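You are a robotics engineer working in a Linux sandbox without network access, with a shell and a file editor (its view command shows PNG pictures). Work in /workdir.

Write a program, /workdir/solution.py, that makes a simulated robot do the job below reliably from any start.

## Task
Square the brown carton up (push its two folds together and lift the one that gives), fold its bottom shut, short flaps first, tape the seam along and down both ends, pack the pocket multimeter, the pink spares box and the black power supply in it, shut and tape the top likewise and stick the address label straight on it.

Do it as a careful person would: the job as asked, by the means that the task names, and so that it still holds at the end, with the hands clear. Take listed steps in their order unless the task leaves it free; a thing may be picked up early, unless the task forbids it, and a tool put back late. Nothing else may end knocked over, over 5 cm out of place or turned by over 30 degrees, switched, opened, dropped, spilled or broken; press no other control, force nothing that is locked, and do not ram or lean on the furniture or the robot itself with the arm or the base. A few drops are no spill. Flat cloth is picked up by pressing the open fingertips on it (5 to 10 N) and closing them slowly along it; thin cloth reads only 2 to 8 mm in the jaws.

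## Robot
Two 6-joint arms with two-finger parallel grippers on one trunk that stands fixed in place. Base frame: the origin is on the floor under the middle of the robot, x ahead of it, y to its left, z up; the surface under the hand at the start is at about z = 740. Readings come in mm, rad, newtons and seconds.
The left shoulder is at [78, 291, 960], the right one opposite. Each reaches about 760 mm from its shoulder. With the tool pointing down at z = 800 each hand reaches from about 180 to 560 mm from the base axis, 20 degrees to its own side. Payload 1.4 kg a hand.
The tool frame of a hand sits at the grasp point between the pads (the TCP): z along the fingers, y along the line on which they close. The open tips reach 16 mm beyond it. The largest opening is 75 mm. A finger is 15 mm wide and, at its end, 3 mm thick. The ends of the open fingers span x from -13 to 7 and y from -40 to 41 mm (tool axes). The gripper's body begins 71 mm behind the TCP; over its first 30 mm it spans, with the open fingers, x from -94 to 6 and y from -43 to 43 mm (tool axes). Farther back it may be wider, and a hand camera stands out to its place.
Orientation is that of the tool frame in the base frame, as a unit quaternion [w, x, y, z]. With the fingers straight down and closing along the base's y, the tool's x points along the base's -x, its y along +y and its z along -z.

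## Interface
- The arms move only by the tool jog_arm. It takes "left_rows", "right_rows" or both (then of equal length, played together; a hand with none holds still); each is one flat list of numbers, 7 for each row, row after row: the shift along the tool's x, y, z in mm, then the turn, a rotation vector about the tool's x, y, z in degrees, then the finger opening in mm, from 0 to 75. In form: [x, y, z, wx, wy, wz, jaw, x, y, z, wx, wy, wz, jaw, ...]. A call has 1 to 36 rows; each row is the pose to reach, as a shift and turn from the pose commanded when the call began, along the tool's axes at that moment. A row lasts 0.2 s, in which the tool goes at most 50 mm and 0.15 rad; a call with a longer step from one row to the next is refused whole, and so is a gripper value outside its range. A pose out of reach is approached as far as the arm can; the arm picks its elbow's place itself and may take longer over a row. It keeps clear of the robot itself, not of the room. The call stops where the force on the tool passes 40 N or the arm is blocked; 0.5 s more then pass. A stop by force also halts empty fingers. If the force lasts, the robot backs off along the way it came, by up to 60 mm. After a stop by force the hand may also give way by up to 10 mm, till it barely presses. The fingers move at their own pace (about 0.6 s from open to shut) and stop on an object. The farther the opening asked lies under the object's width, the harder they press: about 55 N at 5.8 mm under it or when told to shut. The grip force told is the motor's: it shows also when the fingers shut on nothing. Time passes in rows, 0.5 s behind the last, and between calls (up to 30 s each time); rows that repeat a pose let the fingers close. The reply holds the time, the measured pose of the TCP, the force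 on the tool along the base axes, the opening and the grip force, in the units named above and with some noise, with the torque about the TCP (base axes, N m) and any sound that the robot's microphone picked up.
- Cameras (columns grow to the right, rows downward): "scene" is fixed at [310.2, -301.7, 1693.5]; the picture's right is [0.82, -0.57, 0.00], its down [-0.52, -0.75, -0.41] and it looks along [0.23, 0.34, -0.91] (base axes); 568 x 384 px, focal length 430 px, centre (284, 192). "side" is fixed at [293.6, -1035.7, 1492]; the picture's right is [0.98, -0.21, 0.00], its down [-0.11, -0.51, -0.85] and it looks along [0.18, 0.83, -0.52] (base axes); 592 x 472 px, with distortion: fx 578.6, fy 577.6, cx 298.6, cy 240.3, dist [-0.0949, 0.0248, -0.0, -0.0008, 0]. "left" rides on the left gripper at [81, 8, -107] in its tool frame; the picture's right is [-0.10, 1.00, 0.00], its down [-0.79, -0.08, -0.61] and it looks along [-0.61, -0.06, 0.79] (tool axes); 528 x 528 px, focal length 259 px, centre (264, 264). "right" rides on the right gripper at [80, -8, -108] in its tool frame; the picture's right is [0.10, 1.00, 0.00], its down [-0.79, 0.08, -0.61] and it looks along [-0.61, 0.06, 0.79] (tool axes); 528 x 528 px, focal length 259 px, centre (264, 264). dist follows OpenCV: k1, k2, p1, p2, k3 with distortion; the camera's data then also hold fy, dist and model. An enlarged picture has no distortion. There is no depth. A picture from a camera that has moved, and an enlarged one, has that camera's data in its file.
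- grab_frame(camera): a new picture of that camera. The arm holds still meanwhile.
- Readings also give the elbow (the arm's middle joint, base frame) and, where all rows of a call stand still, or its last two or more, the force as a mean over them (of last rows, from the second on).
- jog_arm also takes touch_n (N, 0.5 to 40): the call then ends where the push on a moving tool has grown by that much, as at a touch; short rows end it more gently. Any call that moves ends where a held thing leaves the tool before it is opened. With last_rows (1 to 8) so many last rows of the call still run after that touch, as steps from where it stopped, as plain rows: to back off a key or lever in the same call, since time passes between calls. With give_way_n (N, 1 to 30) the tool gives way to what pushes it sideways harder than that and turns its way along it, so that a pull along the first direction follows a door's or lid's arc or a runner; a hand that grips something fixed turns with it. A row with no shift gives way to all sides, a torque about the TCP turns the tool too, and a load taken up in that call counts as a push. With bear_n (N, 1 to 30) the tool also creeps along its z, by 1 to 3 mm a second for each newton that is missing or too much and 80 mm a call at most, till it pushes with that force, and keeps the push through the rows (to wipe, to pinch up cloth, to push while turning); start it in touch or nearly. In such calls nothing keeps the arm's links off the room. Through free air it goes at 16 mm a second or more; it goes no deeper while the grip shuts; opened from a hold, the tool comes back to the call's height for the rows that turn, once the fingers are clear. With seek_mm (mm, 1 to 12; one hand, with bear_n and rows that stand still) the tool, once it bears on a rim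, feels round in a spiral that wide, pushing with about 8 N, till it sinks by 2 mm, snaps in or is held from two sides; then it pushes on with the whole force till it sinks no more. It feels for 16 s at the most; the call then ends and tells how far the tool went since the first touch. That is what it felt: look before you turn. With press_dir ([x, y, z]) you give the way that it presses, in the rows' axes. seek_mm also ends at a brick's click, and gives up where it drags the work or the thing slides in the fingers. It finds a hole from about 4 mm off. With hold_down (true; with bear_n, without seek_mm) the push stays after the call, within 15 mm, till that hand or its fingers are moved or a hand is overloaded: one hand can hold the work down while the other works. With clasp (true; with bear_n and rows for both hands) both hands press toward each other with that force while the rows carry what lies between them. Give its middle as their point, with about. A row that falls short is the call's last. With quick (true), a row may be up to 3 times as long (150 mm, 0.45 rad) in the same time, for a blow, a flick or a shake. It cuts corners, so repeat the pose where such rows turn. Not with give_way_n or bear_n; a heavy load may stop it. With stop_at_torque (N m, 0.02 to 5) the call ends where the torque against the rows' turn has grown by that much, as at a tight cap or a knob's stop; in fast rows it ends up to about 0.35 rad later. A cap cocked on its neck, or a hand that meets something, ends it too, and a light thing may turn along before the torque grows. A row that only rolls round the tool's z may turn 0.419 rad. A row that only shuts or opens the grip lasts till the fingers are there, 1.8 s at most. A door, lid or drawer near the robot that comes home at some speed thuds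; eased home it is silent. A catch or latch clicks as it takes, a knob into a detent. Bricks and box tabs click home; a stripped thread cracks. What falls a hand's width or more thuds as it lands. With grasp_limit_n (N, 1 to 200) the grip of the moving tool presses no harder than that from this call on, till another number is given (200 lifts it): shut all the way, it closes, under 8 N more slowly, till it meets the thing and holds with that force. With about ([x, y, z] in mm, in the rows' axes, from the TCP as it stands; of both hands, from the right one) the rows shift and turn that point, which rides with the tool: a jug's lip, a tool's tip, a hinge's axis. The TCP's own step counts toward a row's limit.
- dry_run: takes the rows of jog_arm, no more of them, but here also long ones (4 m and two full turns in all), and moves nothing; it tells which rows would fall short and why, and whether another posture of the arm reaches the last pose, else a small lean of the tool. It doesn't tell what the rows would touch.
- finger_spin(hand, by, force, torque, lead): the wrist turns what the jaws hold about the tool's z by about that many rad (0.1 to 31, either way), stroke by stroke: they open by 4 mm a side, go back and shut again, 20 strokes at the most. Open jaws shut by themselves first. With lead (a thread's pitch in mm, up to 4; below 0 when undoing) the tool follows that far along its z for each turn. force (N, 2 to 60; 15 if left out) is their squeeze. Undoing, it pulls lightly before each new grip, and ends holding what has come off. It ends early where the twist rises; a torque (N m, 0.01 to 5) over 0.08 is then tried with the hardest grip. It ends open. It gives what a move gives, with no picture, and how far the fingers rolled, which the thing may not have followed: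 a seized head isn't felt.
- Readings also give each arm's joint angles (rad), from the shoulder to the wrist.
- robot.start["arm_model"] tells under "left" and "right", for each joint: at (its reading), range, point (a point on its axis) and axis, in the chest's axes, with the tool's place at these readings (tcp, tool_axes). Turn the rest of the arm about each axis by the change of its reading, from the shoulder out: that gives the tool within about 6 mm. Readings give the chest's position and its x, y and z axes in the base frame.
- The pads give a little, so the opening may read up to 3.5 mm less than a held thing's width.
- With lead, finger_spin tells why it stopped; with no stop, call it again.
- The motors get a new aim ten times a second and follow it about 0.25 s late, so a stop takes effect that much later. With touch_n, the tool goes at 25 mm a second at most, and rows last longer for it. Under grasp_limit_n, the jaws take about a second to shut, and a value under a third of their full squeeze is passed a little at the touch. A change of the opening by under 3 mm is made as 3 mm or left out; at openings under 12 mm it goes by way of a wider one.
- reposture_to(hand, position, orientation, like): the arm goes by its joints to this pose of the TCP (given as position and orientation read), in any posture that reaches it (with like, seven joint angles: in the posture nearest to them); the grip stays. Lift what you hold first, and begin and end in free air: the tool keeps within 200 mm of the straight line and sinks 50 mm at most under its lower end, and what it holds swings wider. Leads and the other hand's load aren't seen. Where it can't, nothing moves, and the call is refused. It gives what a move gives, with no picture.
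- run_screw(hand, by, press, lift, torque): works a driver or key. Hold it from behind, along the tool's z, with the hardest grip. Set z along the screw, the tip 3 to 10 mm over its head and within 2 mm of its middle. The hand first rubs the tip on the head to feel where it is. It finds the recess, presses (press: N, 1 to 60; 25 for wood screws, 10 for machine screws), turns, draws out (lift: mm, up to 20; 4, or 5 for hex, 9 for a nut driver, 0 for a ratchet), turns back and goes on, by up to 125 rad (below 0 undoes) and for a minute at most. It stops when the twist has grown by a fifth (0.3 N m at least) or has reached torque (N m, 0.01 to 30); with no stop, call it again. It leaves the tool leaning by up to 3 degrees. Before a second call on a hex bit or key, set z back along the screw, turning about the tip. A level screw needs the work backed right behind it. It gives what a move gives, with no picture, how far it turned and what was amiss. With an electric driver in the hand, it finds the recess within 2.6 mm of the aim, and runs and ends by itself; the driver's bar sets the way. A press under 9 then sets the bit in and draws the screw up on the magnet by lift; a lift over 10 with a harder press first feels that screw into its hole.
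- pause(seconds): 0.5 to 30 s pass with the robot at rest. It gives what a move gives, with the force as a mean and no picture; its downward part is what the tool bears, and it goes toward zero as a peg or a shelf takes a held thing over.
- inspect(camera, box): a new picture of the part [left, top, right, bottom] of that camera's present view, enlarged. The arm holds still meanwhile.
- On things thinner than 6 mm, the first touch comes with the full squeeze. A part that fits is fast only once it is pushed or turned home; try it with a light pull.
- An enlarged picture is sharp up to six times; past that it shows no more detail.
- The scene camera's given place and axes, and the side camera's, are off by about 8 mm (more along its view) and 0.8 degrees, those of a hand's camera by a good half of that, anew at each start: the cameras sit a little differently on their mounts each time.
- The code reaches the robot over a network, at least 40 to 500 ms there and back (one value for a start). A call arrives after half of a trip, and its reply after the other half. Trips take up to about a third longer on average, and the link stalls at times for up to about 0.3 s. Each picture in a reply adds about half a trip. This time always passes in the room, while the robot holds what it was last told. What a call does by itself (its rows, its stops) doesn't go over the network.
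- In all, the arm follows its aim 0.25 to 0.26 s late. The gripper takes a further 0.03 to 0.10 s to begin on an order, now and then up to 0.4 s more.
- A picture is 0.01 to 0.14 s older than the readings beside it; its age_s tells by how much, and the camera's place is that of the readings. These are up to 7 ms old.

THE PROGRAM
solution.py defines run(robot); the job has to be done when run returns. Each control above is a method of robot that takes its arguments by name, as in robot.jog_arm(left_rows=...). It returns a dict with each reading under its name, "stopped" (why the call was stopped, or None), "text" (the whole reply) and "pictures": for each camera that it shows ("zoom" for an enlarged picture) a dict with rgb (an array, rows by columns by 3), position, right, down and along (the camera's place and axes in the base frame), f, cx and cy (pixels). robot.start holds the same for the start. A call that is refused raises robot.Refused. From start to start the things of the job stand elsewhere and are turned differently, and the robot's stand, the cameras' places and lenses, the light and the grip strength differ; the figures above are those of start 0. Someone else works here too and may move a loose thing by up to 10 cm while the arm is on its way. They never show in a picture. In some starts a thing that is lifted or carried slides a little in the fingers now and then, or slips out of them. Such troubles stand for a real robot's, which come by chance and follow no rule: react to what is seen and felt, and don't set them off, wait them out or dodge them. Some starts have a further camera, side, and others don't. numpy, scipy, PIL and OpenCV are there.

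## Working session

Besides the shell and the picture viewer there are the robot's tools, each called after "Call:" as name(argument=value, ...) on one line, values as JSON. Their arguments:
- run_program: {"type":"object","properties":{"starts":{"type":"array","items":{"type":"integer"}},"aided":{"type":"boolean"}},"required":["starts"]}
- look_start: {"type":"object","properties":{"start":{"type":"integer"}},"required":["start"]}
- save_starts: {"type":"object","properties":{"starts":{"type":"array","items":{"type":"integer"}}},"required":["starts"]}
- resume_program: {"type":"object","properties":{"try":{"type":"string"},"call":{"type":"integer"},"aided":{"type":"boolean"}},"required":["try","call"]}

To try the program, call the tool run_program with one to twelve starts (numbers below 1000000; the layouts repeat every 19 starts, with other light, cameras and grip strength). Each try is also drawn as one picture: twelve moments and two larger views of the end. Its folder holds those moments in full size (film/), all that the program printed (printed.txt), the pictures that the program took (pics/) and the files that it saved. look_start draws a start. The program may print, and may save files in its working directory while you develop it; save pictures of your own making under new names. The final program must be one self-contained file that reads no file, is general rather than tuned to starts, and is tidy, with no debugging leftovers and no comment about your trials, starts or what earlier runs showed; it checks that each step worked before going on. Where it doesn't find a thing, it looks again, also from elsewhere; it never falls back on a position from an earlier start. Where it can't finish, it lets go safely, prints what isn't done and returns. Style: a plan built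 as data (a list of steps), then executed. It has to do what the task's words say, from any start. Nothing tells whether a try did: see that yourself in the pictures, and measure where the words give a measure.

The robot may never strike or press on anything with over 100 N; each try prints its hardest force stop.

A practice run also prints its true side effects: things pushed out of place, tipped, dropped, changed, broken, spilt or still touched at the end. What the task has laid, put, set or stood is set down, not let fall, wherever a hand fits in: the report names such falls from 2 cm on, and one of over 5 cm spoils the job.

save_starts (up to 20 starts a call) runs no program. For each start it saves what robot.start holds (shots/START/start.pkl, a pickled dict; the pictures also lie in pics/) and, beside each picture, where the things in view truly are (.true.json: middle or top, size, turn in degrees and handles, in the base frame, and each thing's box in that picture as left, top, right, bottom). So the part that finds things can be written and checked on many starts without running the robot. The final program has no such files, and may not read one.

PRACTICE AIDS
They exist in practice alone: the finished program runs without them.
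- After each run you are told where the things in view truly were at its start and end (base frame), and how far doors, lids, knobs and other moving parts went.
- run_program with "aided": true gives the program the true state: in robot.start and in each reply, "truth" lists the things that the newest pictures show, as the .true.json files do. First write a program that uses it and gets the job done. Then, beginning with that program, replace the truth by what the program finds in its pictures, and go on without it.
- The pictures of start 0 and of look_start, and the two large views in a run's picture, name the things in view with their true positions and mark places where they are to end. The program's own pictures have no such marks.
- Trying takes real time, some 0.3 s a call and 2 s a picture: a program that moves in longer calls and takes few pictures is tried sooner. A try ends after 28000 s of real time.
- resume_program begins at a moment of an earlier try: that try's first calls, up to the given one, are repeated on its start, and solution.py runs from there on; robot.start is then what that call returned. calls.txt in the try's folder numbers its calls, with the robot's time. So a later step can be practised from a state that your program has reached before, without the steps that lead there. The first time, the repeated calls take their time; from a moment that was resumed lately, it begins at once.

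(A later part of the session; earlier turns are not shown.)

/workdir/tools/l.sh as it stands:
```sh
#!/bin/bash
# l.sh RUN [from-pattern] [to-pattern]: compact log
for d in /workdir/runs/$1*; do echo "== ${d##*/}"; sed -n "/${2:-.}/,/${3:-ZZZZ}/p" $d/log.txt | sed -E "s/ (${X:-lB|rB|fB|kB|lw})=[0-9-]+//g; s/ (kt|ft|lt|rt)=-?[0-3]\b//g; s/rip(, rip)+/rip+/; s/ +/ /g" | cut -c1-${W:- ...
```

```bash
cd /workdir; wc -l src/*.py; W=170 tools/l.sh 071_start28 | tail -n 70 | cut -c1-220
```

```text
   112 src/base.py
   130 src/cam.py
   147 src/dev.py
   160 src/edges.py
   135 src/find.py
   206 src/look.py
   110 src/plan.py
   330 src/rig.py
   890 src/steps.py
   184 src/world.py
  2404 total
 see box p46 e0.52 d0.1 moved [1. 0.5] err [ 0.4 -0.9] -0.6 skew 4/4 [ 1 -1 0 0] 1s
MARK stood call 139 t=418
 see box p48 e0.65 d0.1 moved [1.4 1. ] err [0.5 0.5] 0.3 skew 5/4 [-1 0 0 1] 1s
fold lm-1,1,0 F-3,6,-1 rm3,-5,-2 F4,-4,4 C 349 -219 864 -51 90
fold lm0,3,0 F-2,3,6 rm4,-7,-1 F2,-3,6 C 349 -219 864 -51 90
fold lm1,4,-2 F1,-1,4 rm2,-7,-1 F-1,0,4 C 351 -221 864 -51 90
fold lm-4,7,-3 F-1,0,1 rm2,-2,-1 F-4,1,1 C 351 -220 864 -51 90
 see box p50 e0.53 d0.1 moved [4.5 1.8] err [0.5 0.3] -1.8 skew 2/3 [95 91 -2 0] 2s
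MARK short call 156 t=476
 see box p52 e0.63 d0.1 moved [1.5 0.9] err [0.7 1.8] -0.9 skew 2/3 [95 92 -2 -2] 2s
held 3.0 lm-1,0,3 F0,0,2 rm0,-1,1 F0,0,1 C 352 -219 864 -52 90
tucked lm-1,-4,2 F-1,1,8 rm0,-1,1 F0,0,1 C 352 -222 864 -52 90
 see box p54 e0.57 d0.1 moved [1.6 0.2] err [-1.1 0.9] -0.1 skew 2/2 [91 86 -1 34] 3s
MARK tuck call 170 t=527
 see box p56 e0.52 d0.1 moved [3.2 0.2] err [-4.2 1.8] -0.3 skew 0/2 [90 86 0 37] 1s
fold lm-4,3,-5 F3,2,6 rm-1,-3,-1 F-6,-1,-2 C 353 -224 864 -52 90
fold lm-8,5,-4 F0,6,16 rm-1,-3,-1 F-4,-1,-2 C 353 -224 864 -52 90
fold lm-7,4,-5 F3,7,15 rm-2,-3,-2 F-8,-4,3 C 355 -223 864 -52 90
fold lm-6,3,-5 F0,4,17 rm-3,-4,-3 F1,-3,8 C 354 -224 864 -52 90
 see box p58 e0.63 d0.1 moved [3. 0.6] err [0. 0.6] -0.7 skew 2/3 [92 87 53 53] 2s
MARK long call 186 t=581
 see gun p60 e0.74 c0.34 d0.2 moved [1.8 0.5] err [-2.4 -2.7] 0.2
took tape gun 21.8 lm0,-1,1 F0,0,0 rm0,-1,1 F-1,2,0 C 353 -221 864 -51 90
held 83.8 [ 0.8 -0.8 -0.2] -0.2 lm0,-1,1 F0,0,0 rm1,1,0 F-1,1,-5 C 353 -221 864 -51 90
 !! call 197 stopped in row 12 (right hand): the held thing left the tool; the commanded pose is now the measured one []
TROUBLE tape a hand was stopped: stopped in row 12 (right hand): the held thing left the tool; the commanded pose is now the measured one @tape:567
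 at lm1,-1,1 F-1,0,-1 rm0,0,0 F1,-1,0 C 353 -221 864 -51 90
MARK trouble1 call 198 t=618
 see box p63 e0.68 d0.1 moved [0.6 0.2] err [0.5 0.2] -0.5 skew 2/3 [93 88 53 53] 2s
 see box p63 e0.68 d0.1 moved [0.6 0.2] err [0.5 0.2] -0.5 skew 2/3 [93 88 53 53] 2s
 see box p63 e0.37 d0.2 moved [1.1 0.1] err [-0.7 -0.2] -0.6 skew 1/3 [92 87 90 90] 1s
 see box p63 e0.54 d0.2 moved [1.1 0.3] err [1. 0.2] -0.4 skew 2/3 [ 0 0 52 53] 2s
 see box p63 e0.21 d0.4 UNSURE moved [25.4 0.4] err [ -0.6 -24.8] -0.3 skew 3/3 [ 0 0 40 59] 2s
 see gun p65 e0.08 c0.00 d1.0 UNSURE moved [45.7 0.3] err [88.5 24. ] -72.0
 see gun p65 e0.46 c0.90 d0.4 moved [93.4 72.1] err [ 2.5 -0.5] 0.3
TROUBLE tape the tape gun is out of reach @tape:565
 at lm-3,-1,1 F0,0,0 rm0,0,-1 F-2,0,0 C 353 -221 864 -51 90
MARK trouble2 call 215 t=657
 see box p68 e0.58 d0.1 moved [1. 0.5] err [ 0.2 -0.8] -1.0 skew 2/3 [93 89 54 52] 2s
 see box p68 e0.58 d0.1 moved [1.1 0.5] err [ 0.2 -0.8] -1.0 skew 2/3 [93 89 54 53] 2s
 see box p68 e0.38 d0.1 moved [0.2 0.2] err [0.3 0.3] -0.3 skew 2/3 [93 88 90 90] 1s
 see box p68 e0.40 d0.1 moved [0.3 0.1] err [0.4 0.6] -0.5 skew 3/3 [ 0 1 41 54] 2s
 see box p68 e0.09 d0.3 UNSURE moved [3.2 0.7] err [ 4.2 -2. ] 0.1 skew 2/3 [ 0 0 60 60] 2s
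TROUBLE tape the tape gun is out of reach @tape:565
 at lm0,1,0 F-1,0,0 rm-1,-2,-1 F0,0,0 C 353 -221 864 -51 90
MARK trouble3 call 227 t=688
 see box p71 e0.73 d0.1 moved [0.1 0.3] err [ 0.3 -0.8] -0.7 skew 2/3 [94 89 54 53] 2s
 see box p71 e0.73 d0.1 moved [0.1 0.3] err [ 0.3 -0.8] -0.7 skew 2/3 [94 89 54 53] 2s
 see box p71 e0.43 d0.1 moved [0.4 0.6] err [ 0.6 -0.6] -0.4 skew 2/3 [93 89 90 90] 1s
 see box p71 e0.63 d0.1 moved [0.8 0.5] err [ 1. -0.9] -0.5 skew 2/3 [ 2 -3 54 53] 2s
 see box p71 e0.22 d0.3 UNSURE moved [40.1 1.6] err [ 11.5 -40.2] 0.6 skew -1/3 [ 0 -1 70 64] 2s
TROUBLE tape the tape gun is out of reach @tape:565
 at lm-1,-1,1 F-1,0,0 rm2,-1,0 F0,-1,0 C 353 -221 864 -51 90
MARK trouble4 call 239 t=726
 see box p74 e0.69 d0.2 moved [0.9 0.1] err [ 0.4 -1.6] -0.6 skew 1/3 [95 89 53 52] 2s
 see box p74 e0.69 d0.2 moved [0.9 0.1] err [ 0.4 -1.6] -0.6 skew 1/3 [95 89 53 52] 2s
 see box p74 e0.42 d0.2 moved [2.2 0.2] err [-1.4 -2. ] -0.5 skew -0/3 [94 89 90 90] 1s
 see box p74 e0.57 d0.2 moved [1.1 0.2] err [ 1.1 -1.6] -0.5 skew 2/3 [-1 -1 53 52] 4s
 see box p74 e0.21 d0.4 UNSURE moved [62.5 0.8] err [ 4.4 61.5] -1.5 skew 0/3 [91 87 30 -1] 3s
TROUBLE tape the tape gun is out of reach @tape:565
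 at lm-1,0,-1 F-1,1,-1 rm0,0,1 F1,0,1 C 353 -221 864 -51 90
MARK trouble5 call 251 t=762
 see box p77 e0.68 d0.1 moved [1.2 0.1] err [ 0.8 -0.5] -0.5 skew 2/3 [95 89 54 53] 2s
 see box p77 e0.68 d0.1 moved [1.2 0.1] err [ 0.8 -0.5] -0.5 skew 2/3 [95 89 54 53] 2s
 see box p77 e0.41 d0.1 moved [0.5 0.1] err [ 0.5 -1.2] -0.7 skew 2/3 [95 89 90 90] 1s
 see box p77 e0.57 d0.1 moved [1.5 0.3] err [ 1.1 -0.3] -0.3 skew 2/3 [-1 -1 53 54] 2s
 see box p77 e0.27 d0.3 UNSURE moved [17.4 0.1] err [ 5.3 15.1] -0.7 skew 2/3 [ 5 25 35 18] 2s
TROUBLE tape the tape gun is out of reach @tape:565
 at lm1,0,2 F0,0,1 rm0,-1,-1 F0,-1,1 C 353 -221 864 -51 90
MARK trouble6 call 263 t=800
```

```bash
cd /workdir; cat src/plan.py
```

```text
def shut(job, rim):
    """How far one end of the carton is shut: 0 open, 1 short flaps in, 2 far flap bent, 3 long flaps in, 4 taped."""
    folded = job.box.folded
    if rim in job.taped:
        return 4
    if folded["far"] > 12:
        return 3 if min(folded["near"], folded["far"]) > 36 else 2
    return int(min(folded["left"], folded["right"]) > 70)


Step = collections.namedtuple("Step", "name action done")


def shutting(end, rim):
    steps = ((f"fold the {end}'s short flaps", fold_short_flaps), (f"bend the {end}'s far flap over them", tuck_far_flap),
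             (f"fold the {end}'s long flaps", fold_long_flaps), (f"tape the {end}", tape))
    return [Step(name, action, lambda job, k=k: shut(job, rim) > k) for k, (name, action) in enumerate(steps)]


def packing(name):
    return Step(f"pack the {name}", lambda job: pack(job, name), lambda job: name in job.packed)


PLAN = [Step("look the table over", survey, lambda job: job.edge is not None),
        Step("share the table out", share_out_table, lambda job: job.work),
        Step("make room", make_room, lambda job: job.tidy),
        Step("square the carton up", square_up, lambda job: job.box),
        Step("stand the carton up", stand_up, lambda job: job.box.stands),
        Step("slide the carton to the work place", slide_carton, lambda job: job.in_place() or job.labelled or job.left.held == LABEL),
        *shutting("bottom", ON_FLAPS),
        Step("lay the carton on its side", lay_down, lambda job: job.box.rim == ON_BOTTOM),
        packing(METER),
        Step("push the multimeter aside", push_meter_aside, meter_is_aside),
        packing(SPARES),
        packing(SUPPLY),
        *shutting("top", ON_BOTTOM),
        Step("put the tape gun back", return_gun, gun_is_back),
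        Step("take the label", take_label, lambda job: job.labelled or job.left.held == LABEL),
        Step("lay the label on", lay_label, lambda job: job.labelled),
        Step("press the label down", press_label, lambda job: job.labelled > 1)]


def free_hands(job):
    """Stop pushing, set down what is still in the fingers, and park the hands."""
    rig = job.rig
    rig.let_go(*SIDES)
    for side, hand in rig.hands.items():
        if hand.held and not job.still_holds(hand):
            name, place = hand.held, release(job, hand, 0)
            job.know(name, level((*place.p[:2], TABLE), bearing(job.places[name].R[:, 0])))
            job.doubted.add(name)
        if not hand.held:
            hand.use(TIP)
            rig.go({side + "_jaw": min(hand.width + 14, 75) if hand.width > hand.jaw + 1.5 else hand.jaw, "rows": 3}, rest=0)
        if job.box and job.box.rim == ON_BOTTOM and not shut(job, ON_BOTTOM) and job.box.holds(hand.goal.p):
            rig.go({side: hand.goal + UP * (TABLE + 205 - hand.goal.p[2])}, speed=70)
        elif not hand.held:
            rig.go({side: hand.goal @ Pose((0, 0, -25))}, speed=60)
    for side in sorted(SIDES, key=lambda side: -rig.hands[side].goal.p[2]):
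        if not rig.hands[side].held:
            park(job, side)
    for side, hand in rig.hands.items():
        if hand.held and hand.held != LABEL:
            put_down(job, hand, job.places[hand.held])
            park(job, side)


def take_stock(job):
    """Look afresh at all that may have changed."""
    if job.box:
        box, rim = job.box, ON_BOTTOM if job.taped else ON_FLAPS
        ways = [box.bent(near=angle, far=angle) for angle in (52, 90) if shut(job, box.rim) == 3]
        if not job.packed:
            ways += [Carton(box.place, rim), lying(box.place, rim)]
            ways += [Carton(box.place, ON_FLAPS, **dict.fromkeys(box.folded, 90))] if job.taped else []
        job.see_carton(*SIDES, afresh=True, or_else=ways, trust=0.3)
    for name in sorted(job.doubted):
        if not (name in ITEMS and job.box and job.box.rim == ON_BOTTOM and job.box.stands and look_inside(job, name)):
            job.see(name, *SIDES, afresh=True)


def carry_out(job, steps):
    """Always do the first step that is not done; after trouble, clear up and take stock first. Returns the steps left."""
    tries, upset = collections.Counter(), False
    while step := next((step for step in steps if not step.done(job)), None):
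        tries[step] += 1
        if tries[step] > 6:
            return steps[steps.index(step):]
        job.attempt = tries[step] - 1
        try:
            if upset:
                free_hands(job)
                take_stock(job)
                tries[step], upset = tries[step] - 1, False
            else:
                step.action(job)
                done(job, step)
        except (Trouble, job.rig.robot.Refused) as trouble:
            print(f"{step.name}: {trouble}")
            failed(job, step, trouble)
            upset = True
    return []


def run(robot):
    job = Job(Rig(robot))
    left = carry_out(job, PLAN)
    with contextlib.suppress(Trouble, robot.Refused):
        free_hands(job)
    print("Not done: " + "; ".join(step.name for step in left) if left else "The job is done.")
```

```bash
cd /workdir; ls runs/071_start28/s*trouble_scene.png | head; sed -n 1,300p src/steps.py
```

```text
runs/071_start28/s062_trouble_scene.png
runs/071_start28/s067_trouble_scene.png
runs/071_start28/s070_trouble_scene.png
runs/071_start28/s073_trouble_scene.png
runs/071_start28/s076_trouble_scene.png
runs/071_start28/s079_trouble_scene.png
def pointing(p, toward, lean):
    """Fingers that lean from straight down toward a level direction, with the camera behind them."""
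    return Pose(p, frame(toward * sin(lean) - UP * cos(lean), x=-toward * cos(lean) - UP * sin(lean)))


def outward(side, p):
    return unit((p - shoulder(side)) * vec(1, 1, 0))


def upright_as_can_be(hand, p, rise=100):
    poses = [pointing(p, outward(hand.side, p), lean) for lean in range(0, 70, 5)]
    return next((g for g in poses if min(hand.reach(g), hand.reach(g + UP * rise)) > 0.35), poses[-1])


def slack(key):
    """The same key without any push."""
    return {k: v * 0 if k.endswith("_push") else v for k, v in key.items()}


def park(job, *sides):
    for side in sides:
        hand, place = job.rig.hands[side], vec(300, 380 if side == "left" else -480, 1010)
        if norm(hand.goal.p - place) > 5:
            job.rig.travel(side, upright_as_can_be(hand, place, 0))


def raised(key, height):
    return {side: key[side] + UP * height for side in SIDES if side in key}


def fence(x, y, z, radius):
    return np.vstack([string_of_balls(a, b, radius, 22) for a, b in loop(rectangle(x, y, z))])


def fold_tips(place):
    """The closed fingertips of both hands, on the table beside the two folds of the flat carton."""
    return {"left": place @ Pose((-123, 0, 0), frame((sin(35), 0, -cos(35)), x=(0, -1, 0)) @ rot((0, 1, 0), -20)),
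            "right": place @ Pose((274, -5, 0), frame((-sin(20), 0, -cos(20)), x=(0, -1, 0)) @ rot((0, 1, 0), -12))}


FLAT_RIM = fence(370, 248, 8, 2) + (75, 0, 0, 0)
FLAT_ROOM = np.vstack([FLAT_RIM] + [carried_along(tip @ TIP.inv(), hand_balls(side, 0)) for side, tip in fold_tips(ORIGIN).items()])
WORK_ROOM = np.vstack([fence(LONG, WIDE + 25, 20, 35), string_of_balls((-250, -10, 75), (220, -10, 75), 60)])


def flat_place(job, *but):
    """Where the flat carton is handy to both arms, with room for the hands at its folds and a free way there."""
    now, others = job.places[FLAT], job.rig.things(FLAT, "table", *but)
    spots = [level((x, y, TABLE), yaw) for x in range(int(max(375, job.edge + 75)), 500, 15)
             for y in range(-260, -60, 12) for yaw in range(-110, -60, 10)]

    def merit(spot):
        tips = fold_tips(spot)
        reach = min(job.left.reach(tips["left"] + spot.R @ vec(85, 0, 173)), *(job.right.reach(tips["right"] + UP * h) for h in (0, 90)))
        handy = min(spot.p[0] - 370, 0) - abs(spot.p[0] - 400) / 12 - abs(spot.p[1] + 140) / 20 - abs(bearing(spot.R[:, 0]) + 85) / 6
        return min(clearance(carried_along(spot, FLAT_ROOM), others), 20) + 100 * min(reach, 0.3) + handy + 4 * (spot is now)

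    at_first = min(clearance(carried_along(now, FLAT_RIM), others), 8)
    free = lambda spot: all(clearance(carried_along(now.toward(spot, k / 5), FLAT_RIM), others) > at_first - 6 for k in range(1, 5))
    return next(filter(free, sorted(spots + [now], key=merit, reverse=True)))


def work_room(job):
    return np.vstack([*(carried_along(place, WORK_ROOM) for place in job.work.values()),
                      carried_along(job.work[ON_FLAPS], fence(LONG, 2 * FLAP + HIGH, 20, 20))])


def share_out_table(job):
    """Choose where the carton is to be worked on, askew, so that both hands get at its ends, and what has to stay free for that.
    On its bottom it is lower, and has to be turned farther for the hand with the gun to keep clear of the robot's stand."""
    fixed = job.rig.things(*ITEMS, FLAT, GUN, "table")
    spots = [level((x, y, TABLE), -55) for x in range(int(max(405, job.edge + 110)), 520, 10) for y in range(-190, -100, 10)]
    first = max(spots, key=lambda s: min(clearance(carried_along(s, WORK_ROOM), fixed), 10) - norm(s.p[:2] - (415, -165)) / 6)
    x = max(first.p[0], 425)
    job.work = {ON_FLAPS: first, ON_BOTTOM: level((x, first.p[1], TABLE), min(-55, (x - 465) / 4 - 50))}
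    now, flat = job.places[FLAT], flat_place(job, *ITEMS)
    job.kept_free = np.vstack([work_room(job), carried_along(flat, FLAT_ROOM + (0, 0, 0, 15)), carried_along(now.toward(flat, 0.5), FLAT_RIM)])


def grip_room(hand, name, tcp):
    """How comfortably (1: just enough) the hand gets to this grip on a thing and up from it."""
    poses = [p @ hand.tool for p in (tcp, tcp + UP * 80)]
    room = min(hand.reach(p) for p in poses) / 0.15
    return room if room < 0.5 else min([room] + [hand.room(p, HOLDS[name].opening, but=(name, "table"), alone=True) / 8 for p in poses])


def pick_up(job, hand, name, grip):
    rig, side, hold = job.rig, hand.side, HOLDS[name]

    def keys():
        tcp = job.places[name] @ grip
        if grip_room(hand, name, tcp) < 0.5:
            raise Trouble(f"the {name} has been moved")
        return [{side: tcp + UP * h, side + "_jaw": hold.opening, "speed": v} for h, v in ((80, 100), (40, 100), (0, 25))]

    park(job, hand.other.side)
    hand.use(ORIGIN)
    _, above, down = job.approach(keys, functools.partial(job.see, name))
    job.doubted.add(name)
    rig.move(above, rest=0)
    rig.move(down, touch_n=15)
    rig.grip(side, 0, grasp_limit_n=hold.force)
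    note("took", name, hand.width)
    if abs(hand.width - hold.width) > 8:
        raise Trouble(f"the {name} is not in the fingers")
    job.hold(hand, name, grip)
    rig.move({side: lifted(hand)}, speed=90)
    job.see_held(hand)


def lifted(hand):
    """The hand's pose with its load lifted, and drawn aside as far as it takes to pass what overhangs it."""
    def room(shift):
        poses = [hand.goal + shift * part for part in (0.5, 0.75, 1)]
        return min(10, *(min(hand.room(pose, but=("table",), alone=True), hand.reach(pose) * 100) for pose in poses))

    return hand.goal + max([UP * 70] + [UP * 70 + heading(a) * r for r in (20, 45) for a in range(0, 360, 45)], key=room)


def release(job, hand, opening):
    """Open the fingers where they are; the thing stays behind."""
    place = hand.pose @ HOLDS[hand.held].point.inv()
    hand.held = hand.carried = None
    hand.use(ORIGIN)
    job.rig.go({hand.side: hand.goal}, {hand.side + "_jaw": opening, "rows": 4}, rest=0)
    return place


def put_down(job, hand, place):
    rig, name = job.rig, hand.held
    rest = place @ HOLDS[name].point
    park(job, hand.other.side)
    rig.travel(hand.side, rest + UP * 70)
    job.see_held(hand)
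    rig.move({hand.side: rest + UP * 50}, {hand.side: rest + UP * 15}, {hand.side: rest, "speed": 35}, speed=100)
    release(job, hand, HOLDS[name].opening)
    rig.move({hand.side: hand.goal + UP * 80}, speed=100)
    hand.use(TIP)
    job.know(name, place)
    job.see(name, hand.side)


def shift(job, name, ways, spots, *tests):
    """Move a thing to the first of some places that passes a test, the first test if can be, by a roomy way (hand, grip) to hold it.
    Tells whether there was such a place."""
    others, column = job.rig.things(name, "table"), np.vstack([HOLDS[name].balls + (0, 0, z, 0) for z in (0, 55)])
    spots = [(clearance(carried_along(s, column), others), s) for s in spots]
    spots = [s for room, s in sorted(spots, key=lambda spot: spot[0] < 45) if room > 20]
    ways = [(grip_room(hand, name, job.places[name] @ grip), hand, grip) for hand, grip in ways]
    for least, most in ((1.5, math.inf), (1.0, 1.5), (0.6, 1.0)):
        each = [[(hand, grip) for room, hand, grip in ways if least < room <= most and hand.side == side] for side in SIDES]
        fair = [way for some in each for way in some[::1 + len(some) // 14]]
        for good, spot in itertools.product(tests, spots if fair else ()):
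            if any(hand.reach(spot @ grip @ hand.tool) > 0.2 for hand, grip in fair) and good(spot):
                for hand, grip in fair:
                    if grip_room(hand, name, spot @ grip) > 1.3:
                        pick_up(job, hand, name, grip)
                        put_down(job, hand, spot)
                        return True
    return False


def spots_near(job, name, ys, yaws):
    """Places on the table, the nearest to where a thing is first."""
    now = job.places[name]
    spots = [level((x, y, TABLE), yaw) for x in range(int(job.edge) + 60, 660, 25) for y in range(*ys, 25) for yaw in yaws]
    return sorted(spots, key=lambda s: norm(s.p - now.p) + abs(wrap(bearing(s.R[:, 0]) - bearing(now.R[:, 0]))) / 2)


def aside(job, name, place):
    return clearance(job.kept_free, [b.at(place) for b in BODIES[name]])


def item_grip(name, lean, along=0, tilt=0, turn=0):
    """The TCP in an item's axes, with the fingertips just clear of the table."""
    height = 5 + 16 * cos(lean) + 8 * sin(abs(lean)) + (ITEMS[name][1] / 2 + 10) * sin(abs(tilt))
    axes = rot((1, 0, 0), tilt) @ frame((sin(lean), 0, -cos(lean)), x=(-1, 0, 0))
    return level((0, 0, 0), turn) @ Pose((along, -16 * axes[1, 2], height), axes)


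def item_ways(job, name, tilts, leans, alongs=(0,)):
    return [(hand, item_grip(name, lean, along, tilt, turn)) for along in alongs for tilt in tilts for lean in leans
            for turn in (0, 180) for hand in (job.left, job.right)]


def drag_keys(job, name, margins):
    """Keys by which closed fingertips on one end of an item draw it to where a hand can grip it, with the first of some margins
    for the hand that can be kept; none if there is no such way."""
    (length, width, height), now, others = ITEMS[name], job.places[name], job.rig.things(name, "table")
    ways = item_ways(job, name, (0, 12, -12), (0, 15, -15, 30, -30), (0, 22, -22))
    room = lambda step: clearance(carried_along(now + step, HOLDS[name].balls), others)

    def margin(hand, pose):
        poses = (pose, pose + UP * 70)
        least = min(hand.reach(p) for p in poses) / 0.015
        return least if least < 0 else min(least, *(hand.room(p, 0, (name, "table"), True) for p in poses))

    def gain(step):
        """How well the item can be gripped after this step."""
        x, y, _ = now.p + step
        if x < job.edge + 55 or y > job.brink - 55 or min(room(step * k / 6) for k in range(1, 7)) < min(room(0) - 2, 8):
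            return 0.0
        return min(max(grip_room(hand, name, (now + step) @ grip) for hand, grip in ways), 1.6)

    touches = []
    for across, tilt, lean, roll, end, hand in itertools.product((0, 1, -1), (0, 12, -12, 24, -24), range(0, 61, 15), (0, 45, -45, 90, -90), (1, -1),
                                                                 (job.left, job.right)):
        spot, out = now @ vec(end * (length / 2 - 14), across * (width / 2 - 11), height - 2), outward(hand.side, now.p)
        pose = pointing(spot, out, lean).turned(out, tilt) @ level((0, 0, 0), roll)
        touches.append((margin(hand, pose), hand, pose))
    gains, enough = [(gain(vec(x, y, 0)), vec(x, y, 0)) for x, y in itertools.product(range(-144, 145, 18), repeat=2)], gain(np.zeros(3)) + 0.2
    steps = [step for gained, step in sorted(gains, key=lambda g: norm(g[1]) - 300 * g[0]) if gained > max(enough, 0.9)][:30]
    for least in margins:
        roomy = [(hand, pose) for kept, hand, pose in touches if kept > least]
        for step, (hand, pose) in itertools.product(steps, roomy[::1 + len(roomy) // 40]):
            if margin(hand, pose + step) > least and margin(hand, pose + step / 2) > least:
                return [{hand.side: p} for p in (pose + UP * 70, pose, pose + step)]
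    return []


def drag_item(job, name):
    """Draw an item out that is too hemmed in to be gripped; tells whether there was a way."""
    rig = job.rig
    if not drag_keys(job, name, (2,)):
        return False
    _, on, end = job.approach(lambda: drag_keys(job, name, (13, 9, 5, 2, -2)), functools.partial(job.see, name))
    (side, start), = on.items()
    job.doubted.add(name)
    rig.move(raised(on, 15), {**raised(on, -6), "speed": 30}, speed=90)
    sunk = rig.hands[side].pose.p[2] - start.p[2]
    rig.move({**raised(on, sunk), side + "_push": -UP * 4}, raised(end, sunk), speed=40)
    note("dragged", sunk)
    rig.let_go(side)
    rig.move({side: rig.hands[side].goal + UP * 70}, speed=90)
    job.know(name, job.places[name] + (end[side].p - start.p))
    job.see(name, side, afresh=True)
    return True


def shift_item(job, name, *tests):
    ways = item_ways(job, name, (0, 6, -6, 12, -12), (0, 15, -15, 30, -30, 45, -45, 58, -58), (0, 22, -22))
    return shift(job, name, ways, spots_near(job, name, (-440, int(job.brink) - 50), range(0, 360, 20)), *tests)


def make_room(job):
    """Move the items aside that lie in the way of the work and, if that can be done, those that the carton would be in the way of."""
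    carton = Carton(job.work[ON_BOTTOM], ON_BOTTOM).boxes()

    def fine(name, ways, margin, place):
        return aside(job, name, place) > margin and any(
            grip_room(hand, name, place @ grip) > 1.4 + margin / 30 and clearance(hand.balls(place @ grip @ hand.tool, 75), carton) > 12
            for hand, grip in ways)

    def move_aside(name):
        upright, packing = item_ways(job, name, (0,), (0, 20, -20, 40, -40)), [(job.right, g) for g in packing_grips(name)]
        return (fine(name, item_ways(job, name, (0, 12, -12), range(-45, 46, 15)), 0, job.places[name]) or
                shift_item(job, name, *(functools.partial(fine, name, *test) for test in ((packing, 15), (upright, 15), (upright, 4)))))

    def clear_away(name, drags=3):
        return move_aside(name) or drags and drag_item(job, name) and clear_away(name, drags - 1)

    if not lay_gun_ready(job) and aside(job, GUN, job.places[GUN]) < -10:
        shift_gun(job, spots_near(job, GUN, (-640, -350), range(-60, 100, 20)), lambda spot: aside(job, GUN, spot) > 0)
    order = sorted(ITEMS, key=lambda name: abs(job.places[name].p[0] - 450))
    for name in [name for name in order if not clear_away(name)]:
        if not clear_away(name) and aside(job, name, job.places[name]) < -16:
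            raise Trouble(f"there is no other place for the {name}")
    job.tidy = True


def handle_grip(lean=10, camera=1, tilt=0):
    """The TCP in the gun's axes; for taping, the camera is on the side of its nose."""
    return Pose(HANDLE, rot((1, 0, 0), tilt) @ frame((sin(lean), 0, -cos(lean)), x=(camera, 0, 0)))


def shift_gun(job, spots, good):
    ways = [(job.right, handle_grip(lean, -1, tilt)) for tilt in (0, 6, -6, 12, -12) for lean in (10, 20, 30, 40, 50)]
    return shift(job, GUN, ways, spots, good)


def gun_is_ready(job, place, margin=0):
    return grip_room(job.right, GUN, place @ handle_grip()) > 1 + margin / 20 and aside(job, GUN, place) > margin


def lay_gun_ready(job):
    """Turn the gun so that the right hand can take it the way it has to for taping; tells whether there was room for that."""
    return (gun_is_ready(job, job.places[GUN]) or
            shift_gun(job, spots_near(job, GUN, (-640, -350), range(0, 100, 10)), lambda spot: gun_is_ready(job, spot, 15)))


def gun_is_back(job):
    return max(np.divide(job.places[GUN].gap(job.gun_home), (32, 15))) < 1


def return_gun(job):
    if not shift_gun(job, [job.gun_home + vec(x, y, 0) for x, y in ((0, 0), (-15, 0), (0, -15), (0, 15), (-20, 15), (-20, -15))], bool):
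        raise Trouble("the tape gun's place is out of reach")


def slide_flat_carton(job):
```

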